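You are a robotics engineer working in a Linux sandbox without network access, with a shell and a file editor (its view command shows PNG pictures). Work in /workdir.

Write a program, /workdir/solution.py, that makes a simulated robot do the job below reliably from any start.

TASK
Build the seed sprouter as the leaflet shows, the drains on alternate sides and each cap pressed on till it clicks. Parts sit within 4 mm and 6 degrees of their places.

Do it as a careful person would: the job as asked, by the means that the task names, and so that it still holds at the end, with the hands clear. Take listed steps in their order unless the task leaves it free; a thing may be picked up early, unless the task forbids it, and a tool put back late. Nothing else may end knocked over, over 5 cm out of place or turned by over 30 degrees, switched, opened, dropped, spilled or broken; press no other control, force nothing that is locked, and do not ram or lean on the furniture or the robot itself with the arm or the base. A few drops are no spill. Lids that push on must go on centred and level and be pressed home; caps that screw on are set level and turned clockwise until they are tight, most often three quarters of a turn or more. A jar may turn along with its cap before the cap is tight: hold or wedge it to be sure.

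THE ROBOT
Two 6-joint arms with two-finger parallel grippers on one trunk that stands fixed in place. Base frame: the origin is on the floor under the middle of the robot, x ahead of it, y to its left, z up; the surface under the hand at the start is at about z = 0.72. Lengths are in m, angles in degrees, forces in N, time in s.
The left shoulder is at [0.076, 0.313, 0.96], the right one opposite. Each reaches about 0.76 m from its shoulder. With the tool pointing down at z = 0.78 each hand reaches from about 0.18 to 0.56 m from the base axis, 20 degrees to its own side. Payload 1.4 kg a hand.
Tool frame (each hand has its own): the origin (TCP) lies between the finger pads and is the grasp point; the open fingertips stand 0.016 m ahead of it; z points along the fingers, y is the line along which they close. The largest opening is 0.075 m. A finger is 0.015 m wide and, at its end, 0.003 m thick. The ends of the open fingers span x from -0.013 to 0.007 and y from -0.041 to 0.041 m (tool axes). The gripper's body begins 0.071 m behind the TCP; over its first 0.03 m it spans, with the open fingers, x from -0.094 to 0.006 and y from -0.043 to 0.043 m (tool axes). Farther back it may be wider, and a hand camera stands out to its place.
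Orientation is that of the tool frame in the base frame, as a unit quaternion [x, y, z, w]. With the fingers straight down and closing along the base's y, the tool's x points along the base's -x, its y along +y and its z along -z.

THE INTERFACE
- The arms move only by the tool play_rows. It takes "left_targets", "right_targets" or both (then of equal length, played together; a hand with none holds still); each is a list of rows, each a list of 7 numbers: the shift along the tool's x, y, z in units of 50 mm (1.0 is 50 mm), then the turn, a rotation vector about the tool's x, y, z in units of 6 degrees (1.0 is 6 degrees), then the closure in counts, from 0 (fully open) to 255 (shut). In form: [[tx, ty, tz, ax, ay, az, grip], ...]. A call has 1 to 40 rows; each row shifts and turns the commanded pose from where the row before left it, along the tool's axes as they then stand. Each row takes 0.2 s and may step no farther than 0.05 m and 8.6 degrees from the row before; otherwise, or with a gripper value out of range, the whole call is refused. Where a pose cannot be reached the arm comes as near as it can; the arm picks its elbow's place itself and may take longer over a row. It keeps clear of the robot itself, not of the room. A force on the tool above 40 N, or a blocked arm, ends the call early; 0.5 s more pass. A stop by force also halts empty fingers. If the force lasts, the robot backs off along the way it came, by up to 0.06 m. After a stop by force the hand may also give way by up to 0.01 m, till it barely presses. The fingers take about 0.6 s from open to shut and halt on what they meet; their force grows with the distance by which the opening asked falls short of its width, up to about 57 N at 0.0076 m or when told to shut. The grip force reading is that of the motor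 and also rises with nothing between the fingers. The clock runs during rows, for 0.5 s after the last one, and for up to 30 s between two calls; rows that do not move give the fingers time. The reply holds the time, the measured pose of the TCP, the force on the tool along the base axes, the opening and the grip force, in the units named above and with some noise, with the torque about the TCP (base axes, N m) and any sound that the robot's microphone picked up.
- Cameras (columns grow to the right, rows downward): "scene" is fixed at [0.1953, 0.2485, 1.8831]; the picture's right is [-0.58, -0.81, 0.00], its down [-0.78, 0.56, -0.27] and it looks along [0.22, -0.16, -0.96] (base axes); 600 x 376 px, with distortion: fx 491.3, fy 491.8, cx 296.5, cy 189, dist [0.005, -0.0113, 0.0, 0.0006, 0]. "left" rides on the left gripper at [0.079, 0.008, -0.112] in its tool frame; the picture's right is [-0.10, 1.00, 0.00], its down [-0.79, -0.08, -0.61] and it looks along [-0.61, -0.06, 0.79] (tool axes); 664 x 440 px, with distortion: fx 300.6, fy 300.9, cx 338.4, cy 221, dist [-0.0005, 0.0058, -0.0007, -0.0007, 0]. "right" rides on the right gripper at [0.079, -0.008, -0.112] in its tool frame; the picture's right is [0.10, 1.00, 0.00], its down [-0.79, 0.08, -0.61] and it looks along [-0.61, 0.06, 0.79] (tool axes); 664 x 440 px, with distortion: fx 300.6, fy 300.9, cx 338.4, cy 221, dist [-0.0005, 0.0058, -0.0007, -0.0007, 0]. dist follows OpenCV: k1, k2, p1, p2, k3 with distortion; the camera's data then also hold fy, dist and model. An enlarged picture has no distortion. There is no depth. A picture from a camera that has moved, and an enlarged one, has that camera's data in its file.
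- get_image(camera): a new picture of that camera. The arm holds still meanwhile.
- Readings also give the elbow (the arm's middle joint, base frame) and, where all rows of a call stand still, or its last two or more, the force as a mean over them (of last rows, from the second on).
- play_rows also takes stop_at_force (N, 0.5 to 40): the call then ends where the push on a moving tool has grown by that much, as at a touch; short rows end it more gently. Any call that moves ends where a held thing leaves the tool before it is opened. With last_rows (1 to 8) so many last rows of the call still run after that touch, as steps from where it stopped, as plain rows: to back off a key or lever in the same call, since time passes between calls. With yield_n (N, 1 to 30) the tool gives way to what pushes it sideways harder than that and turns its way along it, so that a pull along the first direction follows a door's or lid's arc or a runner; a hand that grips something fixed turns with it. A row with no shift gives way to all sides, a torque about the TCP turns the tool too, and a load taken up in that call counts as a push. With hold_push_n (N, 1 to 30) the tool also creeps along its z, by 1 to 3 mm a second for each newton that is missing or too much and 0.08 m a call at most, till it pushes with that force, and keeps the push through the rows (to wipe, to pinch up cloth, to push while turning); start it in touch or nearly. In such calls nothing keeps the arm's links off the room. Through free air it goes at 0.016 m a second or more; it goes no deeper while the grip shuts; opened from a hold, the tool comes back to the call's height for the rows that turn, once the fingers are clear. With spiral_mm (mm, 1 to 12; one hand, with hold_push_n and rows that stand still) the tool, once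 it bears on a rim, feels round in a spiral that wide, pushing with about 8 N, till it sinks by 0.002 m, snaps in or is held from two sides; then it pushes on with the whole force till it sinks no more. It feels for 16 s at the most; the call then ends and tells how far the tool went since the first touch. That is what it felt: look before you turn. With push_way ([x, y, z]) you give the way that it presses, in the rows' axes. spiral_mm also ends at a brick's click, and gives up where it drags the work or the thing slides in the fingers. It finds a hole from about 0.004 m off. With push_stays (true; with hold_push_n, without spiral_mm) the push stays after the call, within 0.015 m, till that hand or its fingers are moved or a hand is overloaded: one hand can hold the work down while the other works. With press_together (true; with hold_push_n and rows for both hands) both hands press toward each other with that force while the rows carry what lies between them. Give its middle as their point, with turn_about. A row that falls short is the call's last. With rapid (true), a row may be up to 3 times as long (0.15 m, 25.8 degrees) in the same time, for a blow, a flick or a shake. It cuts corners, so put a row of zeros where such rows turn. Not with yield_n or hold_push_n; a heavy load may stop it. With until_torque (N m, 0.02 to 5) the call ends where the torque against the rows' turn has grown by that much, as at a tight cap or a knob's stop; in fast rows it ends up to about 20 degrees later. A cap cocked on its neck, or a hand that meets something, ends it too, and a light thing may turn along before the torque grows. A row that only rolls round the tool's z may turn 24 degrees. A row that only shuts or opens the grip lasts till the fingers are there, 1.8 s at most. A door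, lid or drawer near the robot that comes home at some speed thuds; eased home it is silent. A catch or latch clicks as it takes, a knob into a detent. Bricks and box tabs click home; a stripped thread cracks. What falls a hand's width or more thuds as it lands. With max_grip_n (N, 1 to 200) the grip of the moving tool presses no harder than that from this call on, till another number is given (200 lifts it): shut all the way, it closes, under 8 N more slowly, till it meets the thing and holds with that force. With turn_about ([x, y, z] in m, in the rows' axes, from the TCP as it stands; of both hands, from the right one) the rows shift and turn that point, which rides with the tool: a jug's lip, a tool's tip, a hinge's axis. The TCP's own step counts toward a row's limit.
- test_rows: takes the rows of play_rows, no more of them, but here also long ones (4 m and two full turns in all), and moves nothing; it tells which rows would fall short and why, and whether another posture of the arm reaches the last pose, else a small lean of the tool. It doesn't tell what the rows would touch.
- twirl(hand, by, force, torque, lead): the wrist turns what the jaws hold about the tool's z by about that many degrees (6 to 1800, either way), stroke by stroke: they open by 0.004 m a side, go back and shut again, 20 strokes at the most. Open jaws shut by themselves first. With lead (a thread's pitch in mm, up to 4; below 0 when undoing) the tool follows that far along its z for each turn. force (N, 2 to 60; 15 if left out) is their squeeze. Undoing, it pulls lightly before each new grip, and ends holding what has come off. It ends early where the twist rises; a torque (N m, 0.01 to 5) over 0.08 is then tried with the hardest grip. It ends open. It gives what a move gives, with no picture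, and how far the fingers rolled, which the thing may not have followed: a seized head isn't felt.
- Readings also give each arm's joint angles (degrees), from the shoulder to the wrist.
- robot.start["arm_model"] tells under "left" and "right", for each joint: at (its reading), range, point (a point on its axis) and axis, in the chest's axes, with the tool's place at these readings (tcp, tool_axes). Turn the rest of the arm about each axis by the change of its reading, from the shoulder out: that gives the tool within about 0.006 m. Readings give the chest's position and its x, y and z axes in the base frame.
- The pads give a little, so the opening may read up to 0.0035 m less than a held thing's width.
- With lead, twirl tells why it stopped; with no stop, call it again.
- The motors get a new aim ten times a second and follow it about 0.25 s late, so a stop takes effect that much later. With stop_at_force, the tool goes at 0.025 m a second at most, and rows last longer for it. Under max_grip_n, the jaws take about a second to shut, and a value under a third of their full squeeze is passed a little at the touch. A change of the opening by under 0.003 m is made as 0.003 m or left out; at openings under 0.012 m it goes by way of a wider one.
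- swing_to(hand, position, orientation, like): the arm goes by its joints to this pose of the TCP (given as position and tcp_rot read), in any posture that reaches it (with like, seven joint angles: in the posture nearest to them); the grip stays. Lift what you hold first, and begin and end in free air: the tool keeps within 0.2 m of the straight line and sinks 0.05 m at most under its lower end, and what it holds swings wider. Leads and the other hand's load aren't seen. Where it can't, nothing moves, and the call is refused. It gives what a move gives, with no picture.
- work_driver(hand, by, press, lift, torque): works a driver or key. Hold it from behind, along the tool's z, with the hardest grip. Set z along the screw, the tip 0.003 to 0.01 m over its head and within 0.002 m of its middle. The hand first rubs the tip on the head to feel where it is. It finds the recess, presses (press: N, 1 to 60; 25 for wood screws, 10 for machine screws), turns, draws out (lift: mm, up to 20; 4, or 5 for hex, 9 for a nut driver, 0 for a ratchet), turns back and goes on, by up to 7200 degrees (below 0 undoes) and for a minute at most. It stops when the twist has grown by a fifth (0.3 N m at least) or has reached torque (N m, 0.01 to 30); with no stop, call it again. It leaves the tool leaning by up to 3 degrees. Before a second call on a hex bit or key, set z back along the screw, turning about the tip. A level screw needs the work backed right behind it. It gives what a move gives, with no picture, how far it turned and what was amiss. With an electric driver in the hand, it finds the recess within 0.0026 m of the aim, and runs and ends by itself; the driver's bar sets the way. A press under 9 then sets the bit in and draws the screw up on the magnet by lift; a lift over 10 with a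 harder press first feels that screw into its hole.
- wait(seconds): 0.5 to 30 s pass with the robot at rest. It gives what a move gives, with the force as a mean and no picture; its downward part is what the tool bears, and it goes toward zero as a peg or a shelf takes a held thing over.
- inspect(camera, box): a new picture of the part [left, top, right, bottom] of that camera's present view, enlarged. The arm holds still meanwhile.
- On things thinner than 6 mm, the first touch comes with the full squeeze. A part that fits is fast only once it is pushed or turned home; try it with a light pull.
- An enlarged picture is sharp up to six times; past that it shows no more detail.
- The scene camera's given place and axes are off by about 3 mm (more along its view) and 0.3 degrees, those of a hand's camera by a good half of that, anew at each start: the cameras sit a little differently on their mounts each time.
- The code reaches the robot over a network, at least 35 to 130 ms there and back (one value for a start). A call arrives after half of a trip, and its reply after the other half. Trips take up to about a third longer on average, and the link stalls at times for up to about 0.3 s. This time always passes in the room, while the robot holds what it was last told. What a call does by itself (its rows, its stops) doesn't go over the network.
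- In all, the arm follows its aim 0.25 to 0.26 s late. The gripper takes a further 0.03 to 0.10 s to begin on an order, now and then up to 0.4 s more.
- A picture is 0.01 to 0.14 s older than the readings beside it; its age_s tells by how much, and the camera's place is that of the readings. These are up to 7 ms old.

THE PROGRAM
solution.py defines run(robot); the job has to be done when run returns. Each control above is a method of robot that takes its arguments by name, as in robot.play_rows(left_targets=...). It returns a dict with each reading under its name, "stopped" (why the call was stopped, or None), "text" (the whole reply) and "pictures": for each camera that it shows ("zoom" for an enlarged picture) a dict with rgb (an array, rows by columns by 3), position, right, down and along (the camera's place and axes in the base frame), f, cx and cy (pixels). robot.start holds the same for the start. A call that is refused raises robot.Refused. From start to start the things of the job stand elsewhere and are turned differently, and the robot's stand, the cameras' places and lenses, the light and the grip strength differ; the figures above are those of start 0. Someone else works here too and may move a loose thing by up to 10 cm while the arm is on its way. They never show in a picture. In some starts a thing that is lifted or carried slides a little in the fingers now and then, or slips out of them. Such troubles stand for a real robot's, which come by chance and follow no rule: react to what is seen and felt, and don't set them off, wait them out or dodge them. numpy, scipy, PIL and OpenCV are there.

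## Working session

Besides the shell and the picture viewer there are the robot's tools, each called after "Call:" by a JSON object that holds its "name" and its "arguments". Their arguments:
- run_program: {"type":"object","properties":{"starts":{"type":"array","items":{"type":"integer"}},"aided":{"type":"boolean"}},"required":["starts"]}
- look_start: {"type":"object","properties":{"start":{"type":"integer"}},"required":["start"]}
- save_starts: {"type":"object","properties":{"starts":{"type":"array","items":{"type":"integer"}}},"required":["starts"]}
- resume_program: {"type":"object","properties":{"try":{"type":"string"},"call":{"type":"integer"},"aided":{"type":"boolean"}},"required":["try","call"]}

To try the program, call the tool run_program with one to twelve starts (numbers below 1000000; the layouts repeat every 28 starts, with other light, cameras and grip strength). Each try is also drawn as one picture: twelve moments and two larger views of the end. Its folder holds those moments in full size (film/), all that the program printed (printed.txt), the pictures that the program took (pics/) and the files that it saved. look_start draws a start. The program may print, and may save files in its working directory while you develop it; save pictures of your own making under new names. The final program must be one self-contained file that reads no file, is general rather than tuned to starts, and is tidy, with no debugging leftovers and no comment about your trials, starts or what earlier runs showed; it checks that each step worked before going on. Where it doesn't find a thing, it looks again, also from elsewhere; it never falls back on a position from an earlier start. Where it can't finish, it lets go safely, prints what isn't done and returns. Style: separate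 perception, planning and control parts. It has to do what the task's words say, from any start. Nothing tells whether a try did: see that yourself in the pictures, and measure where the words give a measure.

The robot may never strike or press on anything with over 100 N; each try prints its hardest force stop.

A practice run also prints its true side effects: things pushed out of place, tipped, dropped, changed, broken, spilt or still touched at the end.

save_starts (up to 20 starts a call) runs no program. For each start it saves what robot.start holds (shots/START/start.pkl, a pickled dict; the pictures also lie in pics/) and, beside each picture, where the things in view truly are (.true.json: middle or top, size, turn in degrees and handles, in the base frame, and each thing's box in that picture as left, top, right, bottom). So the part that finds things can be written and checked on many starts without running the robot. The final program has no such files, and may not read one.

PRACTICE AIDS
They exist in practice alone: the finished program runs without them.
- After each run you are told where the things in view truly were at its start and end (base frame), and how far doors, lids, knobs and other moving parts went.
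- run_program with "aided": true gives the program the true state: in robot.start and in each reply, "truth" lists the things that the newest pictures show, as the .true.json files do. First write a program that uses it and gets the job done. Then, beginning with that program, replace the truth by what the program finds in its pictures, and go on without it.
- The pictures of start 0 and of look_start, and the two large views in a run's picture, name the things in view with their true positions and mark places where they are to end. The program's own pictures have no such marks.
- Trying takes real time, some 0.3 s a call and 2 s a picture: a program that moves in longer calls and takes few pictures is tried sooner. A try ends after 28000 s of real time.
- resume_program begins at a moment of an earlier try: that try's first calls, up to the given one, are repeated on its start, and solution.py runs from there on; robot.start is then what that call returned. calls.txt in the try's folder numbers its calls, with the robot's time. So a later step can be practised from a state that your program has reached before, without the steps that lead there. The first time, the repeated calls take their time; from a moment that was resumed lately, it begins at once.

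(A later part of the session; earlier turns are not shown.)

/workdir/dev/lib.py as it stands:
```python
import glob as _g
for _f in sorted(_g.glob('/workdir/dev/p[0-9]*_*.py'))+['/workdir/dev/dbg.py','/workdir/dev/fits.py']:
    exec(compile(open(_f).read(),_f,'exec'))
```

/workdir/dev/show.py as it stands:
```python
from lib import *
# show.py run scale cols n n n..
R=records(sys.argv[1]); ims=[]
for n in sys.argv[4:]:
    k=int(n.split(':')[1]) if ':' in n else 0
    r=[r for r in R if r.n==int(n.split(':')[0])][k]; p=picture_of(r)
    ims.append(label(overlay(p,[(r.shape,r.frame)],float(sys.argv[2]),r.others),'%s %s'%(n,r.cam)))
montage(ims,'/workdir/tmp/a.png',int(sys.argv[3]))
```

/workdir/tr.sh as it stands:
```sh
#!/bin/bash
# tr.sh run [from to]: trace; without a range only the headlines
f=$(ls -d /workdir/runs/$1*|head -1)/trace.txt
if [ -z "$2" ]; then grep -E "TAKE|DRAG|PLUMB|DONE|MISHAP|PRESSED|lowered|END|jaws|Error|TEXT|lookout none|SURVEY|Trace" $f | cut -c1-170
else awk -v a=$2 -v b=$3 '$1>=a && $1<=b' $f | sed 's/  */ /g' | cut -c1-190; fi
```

```bash
cd /workdir && ./tr.sh 017_start4 0 66 | grep -v "fit\|play\|loosen" ; ./tr.sh 017_start4 97 222 | grep -v loosen | cut -c1-150
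```

```text
 6 8.6 ADD seed tray (251,120,0.0 y14.3 t0.0)
 8 8.6 ADD siphon cap (493,280,0.0 y0.0 t0.0)
 9 8.6 ADD siphon cap (495,172,0.0 y0.0 t0.0)
 10 8.6 ADD siphon cap (437,72,0.0 y0.0 t0.0)
 11 8.6 ADD siphon cap (576,188,0.0 y-0.0 t0.0)
 12 8.6 ADD vent cap (598,77,0.0 y-0.0 t0.0)
 15 14.0 ADD seed tray (358,329,0.0 y-94.6 t0.0)
 16 14.0 ADD water tray (434,-207,0.0 y-88.8 t0.0)
 17 14.0 ADD seed tray (415,494,0.0 y-71.1 t0.0)
 19 14.0 ADD lid (613,-180,0.0 y2.2 t0.0)
 29 27.2 ADD drip dish (444,-49,0.0 y1.5 t0.0)
 59 52.2 SURVEY missing ['divider holder'] errors ['[13.3 -4.0 1.5|-0.4 -4.2 -2.3]', '[5.7 -3.0 -2.1|0.9 -2.4 -0.7]']
 64 52.2 ADD divider holder (313,-392,0.0 y58.6 t0.0)
 66 52.2 TAKE seed tray (371,314,-0.0 y-96.5 t0.0) left lean 10 cost 1.1 
 97 91.1 fit l x1.6 seed tray n160 m0.89 0.57 r0.85 [0.8 0.3 1.4|0.1 -0.2 -0.1] sd [2.3 2.2 2.1|0.8 0.8 0.8]
 97 91.1 DONE seed tray rel [-0.4 0.6 0.1|0.0 0.1 -0.1] at (433,-54,39.1 y-90.5 t0.2)
 97 91.1 TAKE divider (340,-356,8.0 y58.6 t0.0) right lean 10 cost 1.1 
 98 96.0 play l 15 d=397.0 g207 (275.6 341.9 270.7) F [1.5, -0.2, 1.5] o=14.3 
 99 97.3 play r 2 d=0.0 g194 (334.7 -144.0 224.0) F [1.0, 0.4, 0.8] o=18.0 
 100 101.3 play r 17 d=241.5 g194 (330.8 -348.8 101.9) F [-2.3, 0.6, -0.1] o=18.0 
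 101 101.3 fit r x2.0 divider holder n333 m0.85 0.74 r0.00 [-4.9 -2.0 -1.3|-0.7 0.3 -0.2] sd [4.9 4.3 3.2|1.2 1.2 1.1]
 101 101.3 fit r x2.0 divider holder n333 m0.85 0.74 r0.00 [-4.9 -2.0 -1.3|-0.7 0.3 -0.2] sd [6.5 6.0 3.2|1.2 1.2 3.0]
 102 101.3 fit r x1.7 water tray n118 m0.97 0.74 r0.84 [-0.5 0.3 1.1|-0.0 -0.3 0.0] sd [1.2 1.0 1.5|0.4 0.5 0.4]
 103 104.2 play r 8 d=40.1 g194 (325.9 -351.5 64.4) F [0.3, -0.2, 2.4] o=18.0 
 104 104.2 fit r x1.7 divider holder n336 m0.92 0.72 r0.00 [-0.5 0.4 -0.4|-0.3 -0.0 0.1] sd [2.2 2.1 2.0|0.7 0.7 0.7]
 105 106.5 play r 7 d=31.8 g194 (323.9 -351.4 31.4) F [-0.3, -0.5, 1.6] o=18.0 
 106 106.5 fit r x1.4 divider holder n302 m0.91 0.73 r0.00 [0.0 0.2 -0.8|-0.3 0.1 0.2] sd [2.0 1.8 1.9|0.7 0.7 0.7]
 107 108.0 play r 2 d=0.0 g255 (324.3 -351.3 31.3) F [-1.4, -0.4, 2.9] o=2.0 
 107 108.0 ADD divider (340,-356,7.9 y58.6 t0.0)
 108 110.3 play r 8 d=70.0 g255 (325.3 -351.3 99.4) F [0.9, 0.4, -1.7] o=2.0 
 109 110.3 fit r x2.3 divider n32 m0.93 0.63 r0.00 [-3.9 -0.3 -0.4|1.0 -0.8 0.1] sd [2.8 2.4 2.1|1.2 1.8 0.7]
 109 110.3 held off plan [2.4 0.0 -0.5|-0.4 -0.3 -0.1]
 109 110.3 INSTALL divider on (434,-54,39.2 y-90.4 t0.2)
 110 113.8 play r 12 d=327.6 g255 (423.0 -54.9 134.0) F [-4.3, -3.1, -0.3] o=2.0 
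 111 113.8 fit r x2.2 divider n32 m0.93 0.60 r0.00 [-0.5 0.1 0.3|0.8 0.2 -0.1] sd [1.2 0.7 2.1|0.7 1.6 0.5]
 111 113.8 lookout [-83. 278. 292.]
 112 116.6 play l 2 d=0.0 g255 (273.9 341.3 271.2) F [-2.0, 0.0, -1.8] o=0.0 
 113 119.8 play l 13 d=260.1 g255 (420.2 134.8 281.7) F [-1.8, -0.6, 0.8] o=0.0 
 114 119.8 fit l x3.1 seed tray n151 m0.79 0.82 r0.81 [-3.8 -5.1 0.9|-0.7 0.4 -0.1] sd [7.0 6.2 4.8|1.2 1.2 1.1]
 114 119.8 fit l x3.1 seed tray n151 m0.79 0.82 r0.81 [-3.8 -5.1 0.9|-0.7 0.4 -0.1] sd [8.2 7.5 4.8|1.2 1.2 3.0]
 114 119.8 bring to 60.0 from [-1.0 0.0 60.1|-0.3 -0.0 0.2]
 115 119.8 fit r x1.8 seed tray n147 m0.94 0.88 r0.82 [0.5 3.8 2.9|0.7 -0.9 0.0] sd [4.4 4.4 3.5|1.2 1.2 1.1]
 116 119.8 fit l x2.9 seed tray n124 m0.93 0.82 r0.80 [0.3 -0.2 -0.1|-0.0 -0.0 0.1] sd [0.6 0.8 0.8|0.3 0.4 0.3]
 116 119.8 fit l x2.9 divider n65 m0.64 0.38 r0.00 [-0.5 -0.2 1.2|-0.1 -0.8 -0.0] sd [1.2 0.9 2.1|0.8 1.4 0.5]
 116 119.8 fit l x2.9 divider n67 m0.70 0.82 r0.00 [2.8 -0.4 0.9|-2.1 0.1 0.3] sd [4.9 1.1 4.8|1.0 7.2 0.8]
 116 119.8 bring to 45.0 from [-0.7 -2.6 58.3|-0.8 0.2 0.0]
 117 122.5 play r 5 d=13.5 g255 (423.5 -53.4 119.9) F [2.8, 1.4, 0.6] o=2.0 
 118 122.5 fit r x1.7 seed tray n147 m0.93 0.88 r0.84 [0.3 0.1 0.2|0.2 -0.1 -0.1] sd [1.3 1.3 1.2|0.6 0.5 0.5]
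 119 122.5 fit l x3.0 seed tray n146 m0.93 0.83 r0.86 [0.0 -0.0 0.1|-0.1 0.1 0.0] sd [1.0 1.0 0.9|0.3 0.3 0.3]
 119 122.5 fit l x3.0 divider n65 m0.68 0.37 r0.00 [0.1 0.0 -0.1|-0.4 -0.0 0.0] sd [0.8 0.8 1.0|0.7 0.6 0.5]
 119 122.5 fit l x3.0 divider n65 m0.74 0.83 r0.00 [2.9 -0.5 -0.4|-2.3 0.3 0.5] sd [4.7 1.0 4.4|0.9 7.1 0.8]
 119 122.5 bring to 35.0 from [-0.3 -1.0 43.9|-0.4 0.2 -0.1]
 120 124.8 play r 5 d=8.9 g255 (423.8 -53.3 112.4) F [-0.1, 0.3, 1.8] o=2.0 
 121 126.6 play r 6 d=1.9 g255 (423.6 -51.8 110.9) F [2.3, 1.1, 0.1] o=2.0 
 122 126.6 fit r x1.6 seed tray n148 m0.91 0.88 r0.84 [-0.0 0.6 0.0|0.1 -0.1 -0.0] sd [1.4 1.4 1.3|0.6 0.5 0.5]
 123 126.6 fit l x3.0 seed tray n145 m0.94 0.86 r0.91 [-0.0 0.1 0.0|-0.0 0.1 0.0] sd [0.9 0.9 0.8|0.3 0.3 0.3]
 123 126.6 fit l x3.0 divider n65 m0.70 0.37 r0.00 [0.6 0.0 0.0|-0.5 0.0 0.1] sd [0.7 0.8 0.9|0.7 0.6 0.5]
 123 126.6 fit l x3.0 divider n65 m0.74 0.83 r0.00 [2.9 -0.5 -0.3|-1.9 0.2 0.5] sd [4.7 0.9 4.4|0.9 7.1 0.8]
 123 126.6 bring to 25.5 from [-0.2 0.2 34.8|0.0 0.1 -0.1]
 124 128.8 play r 5 d=9.3 g255 (425.9 -52.3 105.1) F [-3.6, -1.4, 7.1] o=2.0 
 125 130.7 play r 6 d=4.7 g255 (428.5 -51.4 102.4) F [-3.0, -1.3, 9.7] o=2.0 
 126 130.7 fit r x1.5 seed tray n142 m0.39 0.36 r0.26 [0.8 1.7 0.6|0.1 -0.1 0.3] sd [1.2 1.2 1.2|0.5 0.5 0.5]
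 126 130.7 fit r x1.5 seed tray n146 m0.45 0.64 r0.45 [4.0 0.9 0.7|-0.1 1.5 0.1] sd [4.4 4.4 1.2|0.5 0.5 2.9]
 127 130.7 fit l x3.0 seed tray n142 m0.25 0.10 r0.18 [0.1 -0.4 0.7|-0.1 -0.0 0.2] sd [0.9 0.9 0.8|0.3 0.3 0.3]
 127 130.7 fit l x3.0 seed tray n143 m0.51 0.28 r0.52 [5.7 -3.1 0.9|-0.1 0.3 3.4] sd [4.3 4.3 0.8|0.3 0.3 2.8]
 127 130.7 fit l x3.0 divider n65 m0.80 0.29 r0.00 [-1.3 -0.9 1.1|-1.2 -0.0 0.0] sd [1.4 1.4 1.4|0.7 0.6 0.6]
 127 130.7 fit l x3.0 divider n65 m0.80 0.78 r0.00 [4.4 -1.6 1.0|-2.4 -0.1 0.2] sd [4.9 1.5 4.5|0.9 7.1 0.8]
 128 130.7 fit l x3.1 seed tray n142 m0.23 0.09 r0.18 [0.3 -0.6 0.4|-0.0 0.1 0.2] sd [0.8 0.8 0.7|0.3 0.3 0.3]
 128 130.7 fit l x3.1 seed tray n145 m0.49 0.27 r0.51 [5.9 -2.6 0.8|-0.0 0.2 3.5] sd [4.3 4.3 0.8|0.3 0.3 2.8]
 129 130.7 fit l x1.0 seed tray n102 m0.36 0.35 r0.03 [1.1 0.8 5.0|0.1 -0.7 -0.8] sd [5.0 5.0 5.0|1.0 1.0 3.0]
 129 130.7 fit l x1.0 seed tray n141 m0.70 0.78 r0.65 [-3.3 1.1 0.7|-0.1 3.5 0.1] sd [5.0 5.0 5.0|1.0 1.0 3.0]
 129 130.7 fit l x1.0 seed tray n142 m0.37 0.14 r0.06 [1.1 -3.7 4.7|0.2 0.0 -0.5] sd [5.0 5.0 5.0|1.0 1.0 3.0]
 129 130.7 fit l x1.0 seed tray n144 m0.48 0.16 r0.07 [5.6 -1.5 -4.5|0.4 0.6 -3.5] sd [5.0 5.0 5.0|1.0 1.0 3.0]
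 129 130.7 fit l x1.0 seed tray n120 m0.44 0.41 r0.03 [-1.4 2.4 0.3|0.3 -0.6 -0.9] sd [5.0 5.0 5.0|1.0 1.0 3.0]
 129 130.7 fit l x1.0 seed tray n89 m0.32 0.21 r0.01 [-3.7 2.9 -1.6|-0.2 -0.7 -1.9] sd [5.0 5.0 5.0|1.0 1.0 3.0]
 129 130.7 fit l x1.0 seed tray n96 m0.32 0.29 r0.01 [-3.7 -3.1 0.5|0.2 -0.3 -1.5] sd [5.0 5.0 5.0|1.0 1.0 3.0]
 129 130.7 fit l x1.0 seed tray n60 m0.40 0.24 r0.01 [0.4 0.9 -1.2|0.3 -0.1 1.5] sd [5.0 5.0 5.0|1.0 1.0 3.0]
 130 130.7 fit s x0.8 seed tray n176 m0.26 0.30 r0.06 [-3.8 0.6 1.7|-0.7 -0.0 0.2] sd [5.0 5.0 5.0|1.0 1.0 3.0]
 130 130.7 fit s x0.8 seed tray n153 m0.74 0.16 r0.02 [-1.4 2.9 -2.4|-2.3 0.4 -2.6] sd [5.0 5.0 5.0|1.0 1.0 3.0]
 130 130.7 fit s x0.8 seed tray n176 m0.29 0.08 r0.01 [4.1 -0.5 -0.6|0.6 0.3 0.8] sd [5.0 5.0 5.0|1.0 1.0 3.0]
 130 130.7 fit s x0.8 seed tray n176 m0.60 0.17 r0.00 [-1.6 -2.9 0.8|1.4 -0.0 0.8] sd [5.0 5.0 5.0|1.0 1.0 3.0]
 130 130.7 fit s x0.8 seed tray n147 m0.79 0.74 r0.07 [-0.8 0.3 -1.7|-0.5 1.3 -2.7] sd [5.0 5.0 5.0|1.0 1.0 3.0]
 130 130.7 MISHAP the seed tray is not where it was
 131 135.3 play r 7 d=55.0 g255 (423.6 -52.3 148.1) F [0.1, 0.1, -2.1] o=2.0 
 131 135.3 INSTALL divider on (439,-47,39.2 y-92.7 t0.1)
 132 138.6 play l 13 d=260.5 g255 (275.7 341.4 267.7) F [2.3, 0.0, 0.8] o=0.0 
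 133 139.6 play r 2 d=16.5 g255 (429.0 -46.5 137.2) F [-4.1, -2.4, -0.3] o=2.0 
 134 139.6 fit r x2.2 divider n32 m0.92 0.53 r0.00 [-0.1 0.1 0.0|0.6 -0.1 -0.0] sd [0.5 0.5 0.7|0.5 0.5 0.4]
 134 139.6 lookout [-15. 330. 238.]
 135 145.0 play l 15 d=255.3 g255 (464.3 179.6 221.8) F [-3.6, 1.3, -0.6] o=0.0 
 136 145.0 fit l x3.2 seed tray n126 m0.90 0.81 r0.78 [-10.0 -11.4 2.8|-0.8 0.7 2.0] sd [8.0 7.0 5.4|1.2 1.2 3.0]
 136 145.0 bring to 60.0 from [2.9 5.1 62.8|0.3 0.3 -1.8]
 137 147.1 play r 6 d=6.5 g255 (425.0 -50.0 134.1) F [1.3, 1.1, 1.0] o=2.0 
 138 147.1 fit r x1.8 seed tray n142 m0.94 0.87 r0.81 [-1.8 -1.4 1.4|0.0 -0.3 -0.1] sd [4.3 4.0 2.4|0.9 0.9 1.2]
 139 147.1 fit l x3.3 seed tray n123 m0.90 0.81 r0.77 [0.1 -0.3 -0.2|-0.0 -0.0 0.0] sd [0.5 0.9 0.7|0.3 0.4 0.3]
 139 147.1 fit l x3.3 divider n69 m0.76 0.60 r0.00 [-0.1 -0.2 -0.0|0.5 0.5 0.1] sd [0.8 0.9 0.9|0.7 0.6 0.5]
 139 147.1 fit l x3.3 divider n70 m0.75 0.88 r0.00 [3.2 -0.1 -0.0|0.6 0.7 -0.1] sd [4.7 1.0 4.4|0.9 7.1 0.7]
 139 147.1 bring to 45.0 from [0.3 2.7 58.5|0.6 0.7 -0.4]
 140 149.3 play r 5 d=13.7 g255 (425.0 -51.4 123.0) F [-1.0, -0.1, 0.8] o=2.0 
 141 149.3 fit r x1.7 seed tray n143 m0.93 0.87 r0.80 [0.2 0.2 0.1|0.1 -0.0 0.1] sd [1.4 1.4 1.2|0.6 0.5 0.5]
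 142 149.3 fit l x3.4 seed tray n109 m0.88 0.80 r0.79 [0.0 -0.1 -0.1|-0.0 -0.1 0.0] sd [1.0 0.9 0.9|0.3 0.4 0.3]
 142 149.3 fit l x3.4 divider n69 m0.70 0.59 r0.00 [0.0 -0.1 0.1|0.5 0.2 0.1] sd [0.7 0.8 0.8|0.6 0.5 0.5]
 142 149.3 fit l x3.4 divider n69 m0.69 0.82 r0.00 [3.0 0.2 0.1|0.5 0.4 -0.0] sd [4.7 1.0 4.3|0.9 7.1 0.7]
 142 149.3 bring to 35.0 from [1.0 0.8 47.7|0.3 0.2 -0.1]
 143 151.5 play r 5 d=12.8 g255 (423.1 -52.4 109.2) F [0.1, -0.4, 1.3] o=2.0 
 144 153.3 play r 6 d=1.7 g255 (424.8 -53.3 111.5) F [-1.1, -1.3, 1.0] o=2.0 
 145 153.3 fit r x1.6 seed tray n145 m0.92 0.88 r0.82 [0.0 0.0 -0.2|0.1 0.0 0.0] sd [1.6 1.6 1.4|0.6 0.6 0.6]
 146 153.3 fit l x3.6 seed tray n140 m0.88 0.79 r0.78 [0.1 0.0 0.1|-0.1 -0.1 0.0] sd [1.0 0.9 0.9|0.3 0.3 0.3]
 146 153.3 fit l x3.6 seed tray n140 m0.88 0.79 r0.78 [0.1 0.0 0.1|-0.1 -0.1 0.0] sd [4.4 4.3 0.9|0.3 0.4 2.8]
 146 153.3 fit l x3.6 divider n69 m0.79 0.60 r0.00 [0.3 -0.2 -0.1|0.2 0.3 0.1] sd [0.7 0.8 0.8|0.6 0.5 0.5]
 146 153.3 fit l x3.6 divider n69 m0.79 0.87 r0.00 [3.1 0.0 -0.0|0.2 0.4 -0.1] sd [4.7 0.9 4.3|0.9 7.1 0.7]
 146 153.3 bring to 35.0 from [0.8 -1.2 35.9|0.0 -0.1 0.1]
 147 155.8 play r 6 d=1.7 g255 (424.1 -52.4 109.7) F [-1.9, -0.8, 0.8] o=2.0 
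 148 155.8 fit r x1.6 seed tray n146 m0.92 0.89 r0.85 [-0.9 1.5 -0.2|0.0 0.1 0.2] sd [0.6 0.6 0.6|0.4 0.3 0.3]
 149 155.8 fit l x3.6 seed tray n142 m0.87 0.80 r0.80 [-0.0 0.0 0.1|-0.0 -0.0 -0.0] sd [1.0 0.9 0.9|0.3 0.3 0.3]
 149 155.8 fit l x3.6 seed tray n142 m0.87 0.80 r0.80 [-0.0 0.0 0.1|-0.0 -0.1 -0.0] sd [4.4 4.3 0.9|0.3 0.3 2.8]
 149 155.8 fit l x3.6 divider n68 m0.79 0.57 r0.00 [-0.2 -0.5 0.2|0.1 0.2 -0.0] sd [0.6 0.7 0.7|0.6 0.4 0.4]
 149 155.8 fit l x3.6 divider n69 m0.78 0.90 r0.00 [3.4 -0.4 0.3|0.1 0.2 -0.1] sd [4.7 0.9 4.3|0.8 7.1 0.7]
 149 155.8 bring to 35.0 from [0.2 -0.7 34.3|0.0 -0.0 0.2]
 150 158.3 play r 6 d=1.0 g255 (424.2 -51.0 110.6) F [0.5, -0.2, 1.5] o=2.0 
 151 160.1 play r 6 d=1.0 g255 (422.7 -51.6 109.9) F [-0.2, 0.4, 0.0] o=2.0 
 152 160.1 fit r x1.6 seed tray n148 m0.92 0.89 r0.84 [0.1 0.4 0.5|0.1 0.0 0.1] sd [1.3 1.3 1.2|0.5 0.5 0.5]
 153 160.1 fit l x3.6 seed tray n137 m0.85 0.82 r0.83 [0.1 0.2 -0.2|-0.0 -0.1 -0.0] sd [0.9 0.8 0.8|0.3 0.3 0.3]
 153 160.1 fit l x3.6 seed tray n137 m0.85 0.82 r0.83 [0.1 0.2 -0.1|-0.0 -0.1 -0.0] sd [4.3 4.3 0.8|0.3 0.3 2.8]
 153 160.1 fit l x3.6 divider n69 m0.79 0.55 r0.00 [-0.1 -0.2 -0.2|0.1 0.2 0.1] sd [0.7 0.8 0.7|0.6 0.4 0.5]
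 153 160.1 fit l x3.6 divider n69 m0.79 0.81 r0.00 [3.1 -0.2 -0.2|0.2 0.3 -0.1] sd [4.7 0.9 4.3|0.8 7.1 0.7]
 153 160.1 bring to 35.0 from [-1.0 -0.2 34.5|-0.0 0.1 -0.2]
 154 162.6 play r 6 d=1.1 g255 (425.0 -51.4 111.3) F [-0.9, -0.3, 1.1] o=2.0 
 155 164.5 play r 6 d=1.7 g255 (422.6 -51.2 110.3) F [0.1, 1.0, 0.4] o=2.0 
 156 164.5 fit r x1.6 seed tray n148 m0.92 0.90 r0.84 [-0.2 -0.1 -0.1|0.0 0.0 0.1] sd [1.1 1.1 1.1|0.5 0.4 0.4]
 157 164.5 fit l x3.6 seed tray n137 m0.85 0.82 r0.82 [0.1 0.0 0.1|-0.0 -0.0 -0.0] sd [0.9 0.8 0.8|0.3 0.3 0.3]
 157 164.5 fit l x3.6 seed tray n137 m0.85 0.82 r0.82 [0.1 0.0 0.1|-0.0 -0.0 -0.0] sd [4.3 4.3 0.8|0.3 0.3 2.8]
 157 164.5 fit l x3.6 divider n69 m0.80 0.55 r0.00 [0.1 -0.3 -0.2|0.1 0.2 0.0] sd [0.7 0.8 0.7|0.6 0.4 0.4]
 157 164.5 fit l x3.6 divider n69 m0.80 0.83 r0.00 [3.2 0.0 -0.0|0.1 0.2 -0.1] sd [4.7 0.9 4.3|0.8 7.1 0.7]
 157 164.5 bring to 25.5 from [-1.0 0.4 34.7|0.3 0.0 0.2]
 158 166.8 play r 5 d=9.2 g255 (426.5 -51.1 104.4) F [-0.9, -0.3, 7.2] o=2.0 
 159 168.6 play r 6 d=4.7 g255 (428.8 -50.2 102.4) F [-2.1, -1.3, 9.7] o=2.0 
 160 168.6 fit r x1.5 seed tray n141 m0.37 0.27 r0.31 [1.1 0.9 0.6|0.1 0.1 0.2] sd [1.2 1.1 1.1|0.5 0.4 0.4]
 160 168.6 fit r x1.5 seed tray n148 m0.42 0.68 r0.46 [3.7 0.0 0.6|-0.1 0.7 0.0] sd [4.4 4.4 1.1|0.5 0.5 2.9]
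 161 168.6 fit l x3.6 seed tray n147 m0.28 0.08 r0.25 [1.3 -0.1 -0.4|0.2 -0.1 -0.1] sd [0.9 0.8 0.8|0.3 0.3 0.3]
 161 168.6 fit l x3.6 seed tray n146 m0.60 0.23 r0.36 [4.4 -3.5 1.6|0.0 0.4 -0.1] sd [4.3 4.3 0.8|0.3 0.3 2.8]
 161 168.6 fit l x3.6 divider n68 m0.77 0.51 r0.00 [-0.9 -0.8 -0.3|-0.0 -0.2 -0.2] sd [1.3 1.3 1.2|0.7 0.5 0.6]
 161 168.6 fit l x3.6 divider n69 m0.78 0.79 r0.00 [4.2 -0.0 0.4|-0.2 -0.4 0.0] sd [4.8 1.4 4.4|0.9 7.1 0.8]
 161 168.6 bring to 25.5 from [0.7 4.7 27.2|-0.2 -1.6 -0.0]
 162 171.2 play r 6 d=4.9 g255 (431.0 -52.0 102.4) F [1.3, 0.8, 13.0] o=2.0 
 163 173.0 play r 6 d=3.9 g255 (430.5 -52.9 101.4) F [-0.3, -0.3, 11.2] o=2.0 
 164 173.0 fit r x1.6 seed tray n145 m0.44 0.62 r0.37 [-0.2 1.7 0.1|-0.1 1.0 -0.2] sd [1.5 1.8 1.4|0.6 0.6 0.7]
 164 173.0 fit r x1.6 seed tray n143 m0.53 0.56 r0.47 [-0.1 2.1 2.2|0.2 2.1 -2.5] sd [4.5 4.6 1.4|0.6 0.6 2.9]
 165 173.0 fit l x3.7 seed tray n146 m0.54 0.18 r0.30 [1.5 -0.3 0.8|-0.1 0.4 -0.1] sd [0.9 1.0 0.8|0.3 0.3 0.4]
 165 173.0 fit l x3.7 seed tray n146 m0.55 0.19 r0.30 [1.5 -0.3 0.8|-0.0 0.6 -0.1] sd [4.3 4.4 0.9|0.3 0.4 2.9]
 165 173.0 fit l x3.7 divider n70 m0.77 0.51 r0.00 [1.0 -0.0 -1.1|0.1 -1.0 -0.6] sd [1.4 1.6 1.4|0.7 0.6 0.7]
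 165 173.0 fit l x3.7 divider n69 m0.78 0.73 r0.00 [4.8 1.8 0.2|-0.0 -1.5 0.2] sd [4.9 1.7 4.5|0.9 7.1 0.9]
 165 173.0 bring to 25.5 from [2.6 2.8 25.2|0.6 -1.3 -0.3]
 166 175.5 play r 6 d=3.0 g255 (428.7 -54.4 102.2) F [-0.6, 0.5, 11.8] o=2.0 
 167 177.4 play r 6 d=0.9 g255 (426.3 -55.2 100.9) F [-0.7, 1.7, 8.7] o=2.0 
 168 177.4 fit r x1.5 seed tray n144 m0.92 0.89 r0.84 [-3.8 1.5 -0.8|-0.2 0.9 -0.6] sd [1.4 1.8 1.4|0.7 0.6 0.7]
 169 177.4 fit l x3.7 seed tray n150 m0.52 0.13 r0.12 [-0.5 1.7 -0.9|-0.0 -0.1 -0.1] sd [0.9 0.9 0.9|0.3 0.3 0.3]
 169 177.4 fit l x3.7 seed tray n149 m0.87 0.86 r0.80 [-3.8 4.4 -0.2|0.2 1.1 -0.0] sd [4.3 4.3 0.9|0.3 0.4 2.8]
 169 177.4 fit l x3.7 divider n69 m0.31 0.28 r0.00 [0.8 -0.5 0.2|0.1 -0.2 -0.1] sd [1.0 1.0 0.7|0.6 0.4 0.5]
 169 177.4 fit l x3.7 divider n69 m0.80 0.71 r0.00 [1.9 -0.1 -2.2|0.4 -4.1 0.0] sd [4.8 1.1 4.3|0.8 7.1 0.7]
 169 177.4 bring to 25.5 from [5.0 -5.0 23.5|0.3 -4.3 0.8]
 170 180.2 play r 8 d=6.3 g255 (424.0 -53.9 103.3) F [-0.6, 0.3, 11.2] o=2.0 
 171 182.1 play r 6 d=3.9 g255 (422.5 -51.7 102.0) F [1.7, 0.7, 10.3] o=2.0 
 172 182.1 fit r x1.5 seed tray n142 m0.93 0.92 r0.80 [-0.6 -0.9 -0.7|0.1 -1.0 0.0] sd [2.4 2.4 2.0|0.8 0.8 0.8]
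 173 182.1 fit l x3.6 seed tray n150 m0.85 0.88 r0.86 [-1.1 0.4 -1.1|0.0 -0.5 -0.1] sd [0.9 0.9 0.9|0.3 0.3 0.4]
 173 182.1 fit l x3.6 seed tray n150 m0.85 0.89 r0.86 [-1.1 0.4 -1.0|0.0 -0.5 -0.1] sd [4.3 4.3 0.9|0.3 0.4 2.9]
 173 182.1 fit l x3.6 divider n71 m0.32 0.18 r0.00 [0.5 0.4 -1.5|0.1 -0.3 -0.2] sd [1.1 0.9 1.0|0.8 0.7 0.7]
 173 182.1 fit l x3.6 divider n69 m0.74 0.74 r0.00 [4.5 -0.2 1.2|-0.5 -6.0 0.2] sd [4.9 1.0 4.4|1.0 7.1 0.9]
 173 182.1 MISHAP the divider does not line up
 174 184.8 play r 7 d=55.0 g255 (416.0 -54.2 149.1) F [-0.8, 0.3, -2.0] o=2.0 
 174 184.8 INSTALL divider on (434,-53,39.5 y-90.8 t0.4)
 175 188.5 play l 15 d=254.9 g255 (275.3 342.0 268.1) F [3.0, -0.3, 0.7] o=0.0 
 176 188.5 fit r x2.4 divider n32 m0.99 0.82 r0.00 [0.5 0.3 0.1|1.0 -0.0 -0.0] sd [0.8 0.8 0.9|0.8 0.7 0.9]
 176 188.5 lookout [-95. 317. 238.]
 177 193.0 play l 12 d=221.8 g255 (407.8 177.0 221.9) F [-3.0, 1.3, -1.3] o=0.0 
 178 193.0 fit l x3.2 seed tray n176 m0.87 0.77 r0.77 [-2.8 -3.2 -0.1|-0.3 0.0 0.3] sd [6.4 4.9 5.1|1.1 1.1 1.2]
 178 193.0 fit l x3.2 seed tray n176 m0.87 0.77 r0.77 [-2.8 -3.2 -0.1|-0.3 -0.0 0.3] sd [7.7 6.5 5.1|1.1 1.1 3.1]
 178 193.0 bring to 60.0 from [-4.7 -2.8 73.9|-0.3 -2.2 -0.3]
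 179 195.2 play r 6 d=15.1 g255 (421.2 -50.2 139.7) F [-0.7, 0.4, 0.6] o=2.0 
 180 195.2 fit r x1.7 seed tray n148 m0.95 0.90 r0.83 [-0.1 -0.6 1.7|0.3 -0.6 0.2] sd [2.9 2.9 2.4|0.9 0.9 0.9]
 181 195.2 fit l x2.9 seed tray n131 m0.89 0.78 r0.78 [0.2 -0.3 -0.3|0.0 -0.1 0.1] sd [0.6 0.9 0.7|0.3 0.4 0.3]
 181 195.2 fit l x2.9 divider n65 m0.84 0.75 r0.00 [-0.0 0.2 -0.1|-0.6 0.5 0.5] sd [0.8 1.1 1.1|0.9 0.7 0.6]
 181 195.2 fit l x2.9 divider n65 m0.84 0.73 r0.00 [0.1 -0.0 -0.2|-0.7 0.6 0.5] sd [4.8 1.2 4.4|1.0 7.1 0.8]
 181 195.2 bring to 45.0 from [-0.8 2.0 61.7|0.1 1.0 -0.2]
 182 197.4 play r 5 d=17.0 g255 (421.4 -51.0 122.7) F [-1.0, -1.1, 0.5] o=2.0 
 183 197.4 fit r x1.6 seed tray n144 m0.95 0.91 r0.85 [0.1 0.2 0.1|0.0 -0.2 0.1] sd [1.7 1.7 1.5|0.7 0.6 0.6]
 184 197.4 fit l x3.2 seed tray n121 m0.88 0.78 r0.79 [0.2 -0.1 -0.1|0.0 -0.1 0.1] sd [0.5 0.7 0.6|0.3 0.3 0.3]
 184 197.4 fit l x3.2 divider n65 m0.77 0.76 r0.00 [-0.0 0.1 0.0|-0.3 0.1 0.4] sd [0.7 0.9 0.8|0.8 0.5 0.6]
 184 197.4 fit l x3.2 divider n65 m0.77 0.77 r0.00 [0.0 -0.1 -0.0|-0.4 0.1 0.5] sd [4.7 1.0 4.3|1.0 7.1 0.8]
 184 197.4 bring to 35.0 from [-0.3 1.2 45.0|0.1 0.5 0.0]
 185 199.6 play r 5 d=10.1 g255 (420.8 -52.8 112.7) F [0.0, 1.2, 0.6] o=2.0 
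 186 201.4 play r 6 d=0.7 g255 (421.6 -51.8 113.1) F [-0.6, 0.0, -0.3] o=2.0 
 187 201.4 fit r x1.5 seed tray n142 m0.95 0.91 r0.85 [-0.8 1.5 0.1|0.0 -0.0 0.3] sd [1.5 1.5 1.4|0.6 0.5 0.5]
 188 201.4 fit l x3.3 seed tray n142 m0.90 0.79 r0.82 [0.1 0.0 0.1|-0.0 -0.1 0.0] sd [0.4 0.6 0.5|0.3 0.3 0.3]
 188 201.4 fit l x3.3 divider n65 m0.72 0.71 r0.00 [0.1 -0.1 0.1|-0.3 -0.0 0.3] sd [0.6 0.8 0.7|0.8 0.5 0.5]
 188 201.4 fit l x3.3 divider n65 m0.71 0.73 r0.00 [0.2 -0.3 0.1|-0.5 -0.1 0.5] sd [4.7 0.9 4.3|1.0 7.1 0.8]
 188 201.4 bring to 35.0 from [1.1 -0.6 35.7|-0.2 -0.2 0.0]
 189 203.8 play r 6 d=1.3 g255 (420.9 -52.5 110.8) F [0.0, -0.4, 1.3] o=2.0 
 190 205.7 play r 6 d=2.3 g255 (421.3 -51.8 112.8) F [-3.3, -2.0, -0.5] o=2.0 
 191 205.7 fit r x1.5 seed tray n142 m0.95 0.91 r0.86 [-0.4 0.0 0.3|-0.0 0.0 0.0] sd [1.3 1.3 1.2|0.6 0.5 0.5]
 192 205.7 fit l x3.3 seed tray n143 m0.90 0.81 r0.84 [0.2 0.1 0.1|-0.0 -0.1 0.0] sd [0.4 0.6 0.5|0.3 0.3 0.3]
 192 205.7 fit l x3.3 divider n63 m0.69 0.84 r0.00 [0.3 -0.0 0.3|-0.1 -0.6 0.2] sd [0.6 0.7 0.7|0.8 0.5 0.5]
 192 205.7 fit l x3.3 divider n63 m0.71 0.86 r0.00 [0.4 -0.0 0.4|-0.0 -0.9 0.5] sd [4.7 0.9 4.3|1.0 7.1 0.8]
 192 205.7 bring to 35.0 from [0.5 -1.0 34.9|-0.3 0.0 -0.0]
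 193 208.1 play r 6 d=1.0 g255 (421.7 -50.2 113.6) F [0.5, 1.2, 0.8] o=2.0 
 194 209.9 play r 6 d=1.8 g255 (420.4 -51.2 112.4) F [-0.7, -0.7, 0.3] o=2.0 
 195 209.9 fit r x1.5 seed tray n140 m0.95 0.90 r0.86 [-0.0 0.2 -0.1|0.1 -0.1 0.0] sd [1.1 1.1 1.0|0.5 0.4 0.4]
 196 209.9 fit l x3.3 seed tray n144 m0.90 0.81 r0.85 [0.2 0.1 0.1|-0.0 -0.0 0.0] sd [0.4 0.5 0.5|0.2 0.3 0.2]
 196 209.9 fit l x3.3 divider n65 m0.70 0.85 r0.00 [0.3 -0.0 0.3|-0.0 -0.4 0.2] sd [0.6 0.7 0.7|0.7 0.4 0.5]
 196 209.9 fit l x3.3 divider n64 m0.70 0.86 r0.00 [0.3 -0.0 0.4|-0.0 -0.7 0.5] sd [4.7 0.8 4.3|0.9 7.1 0.7]
 196 209.9 bring to 25.5 from [-0.4 -0.3 35.1|0.2 -0.2 0.0]
 197 212.1 play r 5 d=9.6 g255 (420.4 -50.4 103.2) F [-0.3, -1.6, 0.0] o=2.0 
 198 212.1 fit r x1.4 seed tray n140 m0.95 0.91 r0.83 [-0.3 0.6 0.1|0.0 -0.1 0.0] sd [0.9 0.9 0.9|0.5 0.4 0.4]
 199 212.1 fit l x3.3 seed tray n147 m0.92 0.82 r0.89 [0.2 0.1 0.1|-0.0 -0.0 0.0] sd [0.4 0.5 0.4|0.2 0.2 0.2]
 199 212.1 fit l x3.3 divider n64 m0.74 0.78 r0.00 [0.4 -0.0 0.3|-0.2 -0.3 0.2] sd [0.6 0.7 0.6|0.7 0.4 0.5]
 199 212.1 fit l x3.3 divider n64 m0.73 0.82 r0.00 [0.5 -0.1 0.3|-0.2 -0.6 0.5] sd [4.7 0.8 4.3|0.9 7.1 0.7]
 199 212.1 LOWER from [-0.1 0.1 25.9|-0.1 0.0 0.1] in hand (-1,0,-696.0 y-29.1 t179.1)
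 200 213.6 play r 2 d=7.0 g255 (419.9 -49.9 96.1) F [-2.8, -2.3, 1.3] o=2.0 
 201 214.7 play r 2 d=7.0 g255 (420.4 -50.4 89.3) F [-0.3, -0.3, 1.1] o=2.0 
 202 215.7 play r 2 d=7.0 g255 (419.9 -50.2 81.2) F [-0.7, -0.4, 1.3] o=2.0 
 203 216.8 play r 2 d=4.6 g255 (420.0 -50.1 78.0) F [-1.1, -0.4, 0.5] o=2.0 
 204 217.8 play r 2 d=2.0 g255 (420.0 -50.2 77.0) F [-0.9, -0.4, 3.4] o=2.0 
 204 217.8 lowered [-0.2 0.5 -0.1|-0.1 -0.0 0.1] lag 1.5
 205 217.8 fit r x1.3 seed tray n132 m0.93 0.91 r0.71 [0.2 0.8 -0.1|0.0 -0.1 -0.1] sd [1.4 1.4 1.4|0.6 0.5 0.5]
 206 217.8 fit l x3.3 seed tray n140 m0.92 0.82 r0.47 [0.4 0.3 -0.1|-0.1 -0.0 -0.1] sd [0.4 0.5 0.4|0.2 0.2 0.2]
 206 217.8 fit l x3.3 divider n63 m0.71 0.80 r0.00 [-0.2 -0.2 -0.3|-0.2 -0.0 -0.1] sd [0.6 0.7 0.6|0.7 0.4 0.5]
 206 217.8 fit l x3.3 divider n59 m0.73 0.89 r0.00 [-0.4 -0.1 -0.7|-0.5 -0.8 -0.1] sd [4.7 0.8 4.3|0.9 7.1 0.7]
 206 217.8 let go at [-0.7 -0.1 -0.1|-0.2 0.1 0.1]
 207 219.7 play r 2 d=0.0 g207 (420.2 -50.5 77.5) F [0.4, -0.7, -0.1] o=13.9 
 208 221.8 play r 7 d=62.0 g207 (420.8 -50.1 133.9) F [2.9, 0.1, -2.1] o=13.9 
 209 221.8 fit l x3.4 seed tray n168 m0.91 0.78 r0.45 [0.3 0.3 -0.1|-0.1 -0.0 -0.1] sd [0.4 0.5 0.4|0.2 0.2 0.2]
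 210 221.8 fit l x5.8 divider n88 m0.91 0.91 r0.00 [-0.0 -0.0 0.3|-3.9 -0.2 -0.1] sd [1.5 1.6 1.5|1.6 1.5 1.5]
 211 221.8 fit r x2.0 divider n88 m0.85 0.97 r0.00 [-0.7 0.0 1.5|2.3 0.1 0.1] sd [2.5 2.6 2.2|1.3 1.1 1.4]
 211 221.8 fit r x2.0 divider n88 m0.89 0.99 r0.00 [-2.5 0.1 4.5|2.6 1.3 0.0] sd [3.8 3.8 3.6|3.1 3.0 3.2]
 211 221.8 DONE divider rel [-0.4 -0.4 -0.6|-1.4 -0.1 0.1] at (433,-54,49.8 y89.5 t1.3)
 211 221.8 TAKE siphon cap (438,50,-0.0 y0.0 t0.0) right lean 10 cost 2.1 
 212 226.6 play l 12 d=222.7 g255 (272.7 339.9 265.6) F [2.4, 2.0, 1.9] o=0.0 
 213 227.8 play r 2 d=0.0 g139 (419.5 -51.1 133.6) F [3.8, 2.2, 0.9] o=34.0 
 214 232.7 play r 20 d=83.7 g139 (425.9 47.0 97.2) F [-4.9, -5.7, 0.2] o=34.0 
 215 232.7 fit r x6.0 siphon cap n58 m0.30 0.00 r0.00 [-5.3 3.7 1.6|0.4 0.5 0.0] sd [4.8 4.9 3.3|1.3 1.2 1.1]
 215 232.7 fit r x6.0 siphon cap n57 m0.30 0.00 r0.00 [-5.2 3.8 1.5|0.4 0.3 0.0] sd [6.4 6.5 3.3|1.3 1.2 1.1]
 215 232.7 MISHAP the siphon cap is not where it was
 217 232.7 fit l x3.4 seed tray n176 m0.95 0.72 r0.93 [-1.5 2.6 0.8|0.4 0.4 0.0] sd [6.2 6.1 4.7|1.0 1.0 1.0]
 218 232.7 fit l x6.0 siphon cap n86 m0.82 0.00 r0.00 [1.1 -0.6 -1.4|0.0 0.0 0.0] sd [4.4 4.5 2.7|0.4 0.3 3.0]
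 218 232.7 ADD siphon cap (439,49,0.0 y0.0 t0.0)
 218 232.7 TAKE siphon cap (438,50,-0.0 y0.0 t0.0) right lean 10 cost 2.5 
 219 232.7 fit r x6.0 siphon cap n58 m0.30 0.00 r0.00 [-5.1 3.5 2.1|0.4 0.6 0.0] sd [5.4 5.3 3.3|1.3 1.2 1.1]
 219 232.7 fit r x6.0 siphon cap n58 m0.32 0.00 r0.00 [-5.1 4.3 0.9|0.3 0.3 0.0] sd [6.9 6.8 3.3|1.3 1.2 1.1]
 219 232.7 MISHAP the siphon cap is not where it was
 221 232.7 fit l x3.8 seed tray n176 m0.95 0.72 r0.93 [-0.1 -0.2 0.0|-0.0 0.1 -0.0] sd [0.7 0.6 0.8|0.3 0.3 0.3]
 222 232.7 fit l x6.0 siphon cap n86 m0.83 0.00 r0.00 [0.6 -0.1 -0.8|0.0 0.0 -0.0] sd [4.2 4.3 1.9|0.3 0.3 3.0]
 222 232.7 ADD siphon cap (439,50,0.0 y-0.0 t0.0)
 222 232.7 TAKE siphon cap (438,50,-0.0 y-0.0 t0.0) right lean 10 cost 2.5 
```

View /workdir/runs/017_start4/film.png

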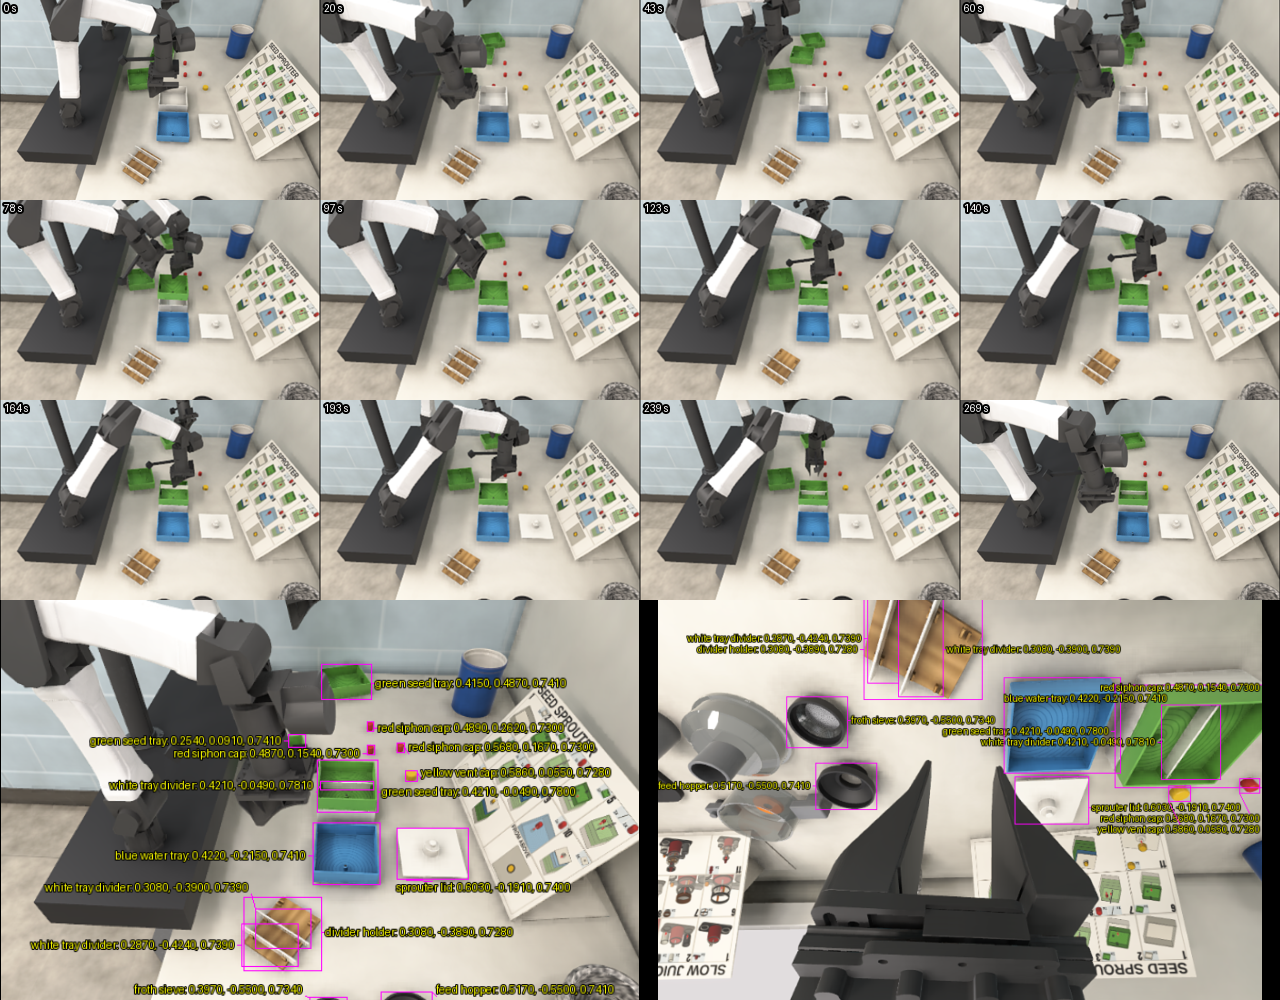

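```bash
cd /workdir/dev && rm -f ../tmp/a.png && python3 show.py 017_start4 0.9 2 215 218 109 116:1 116:2 111
```

```text
(no output)
```

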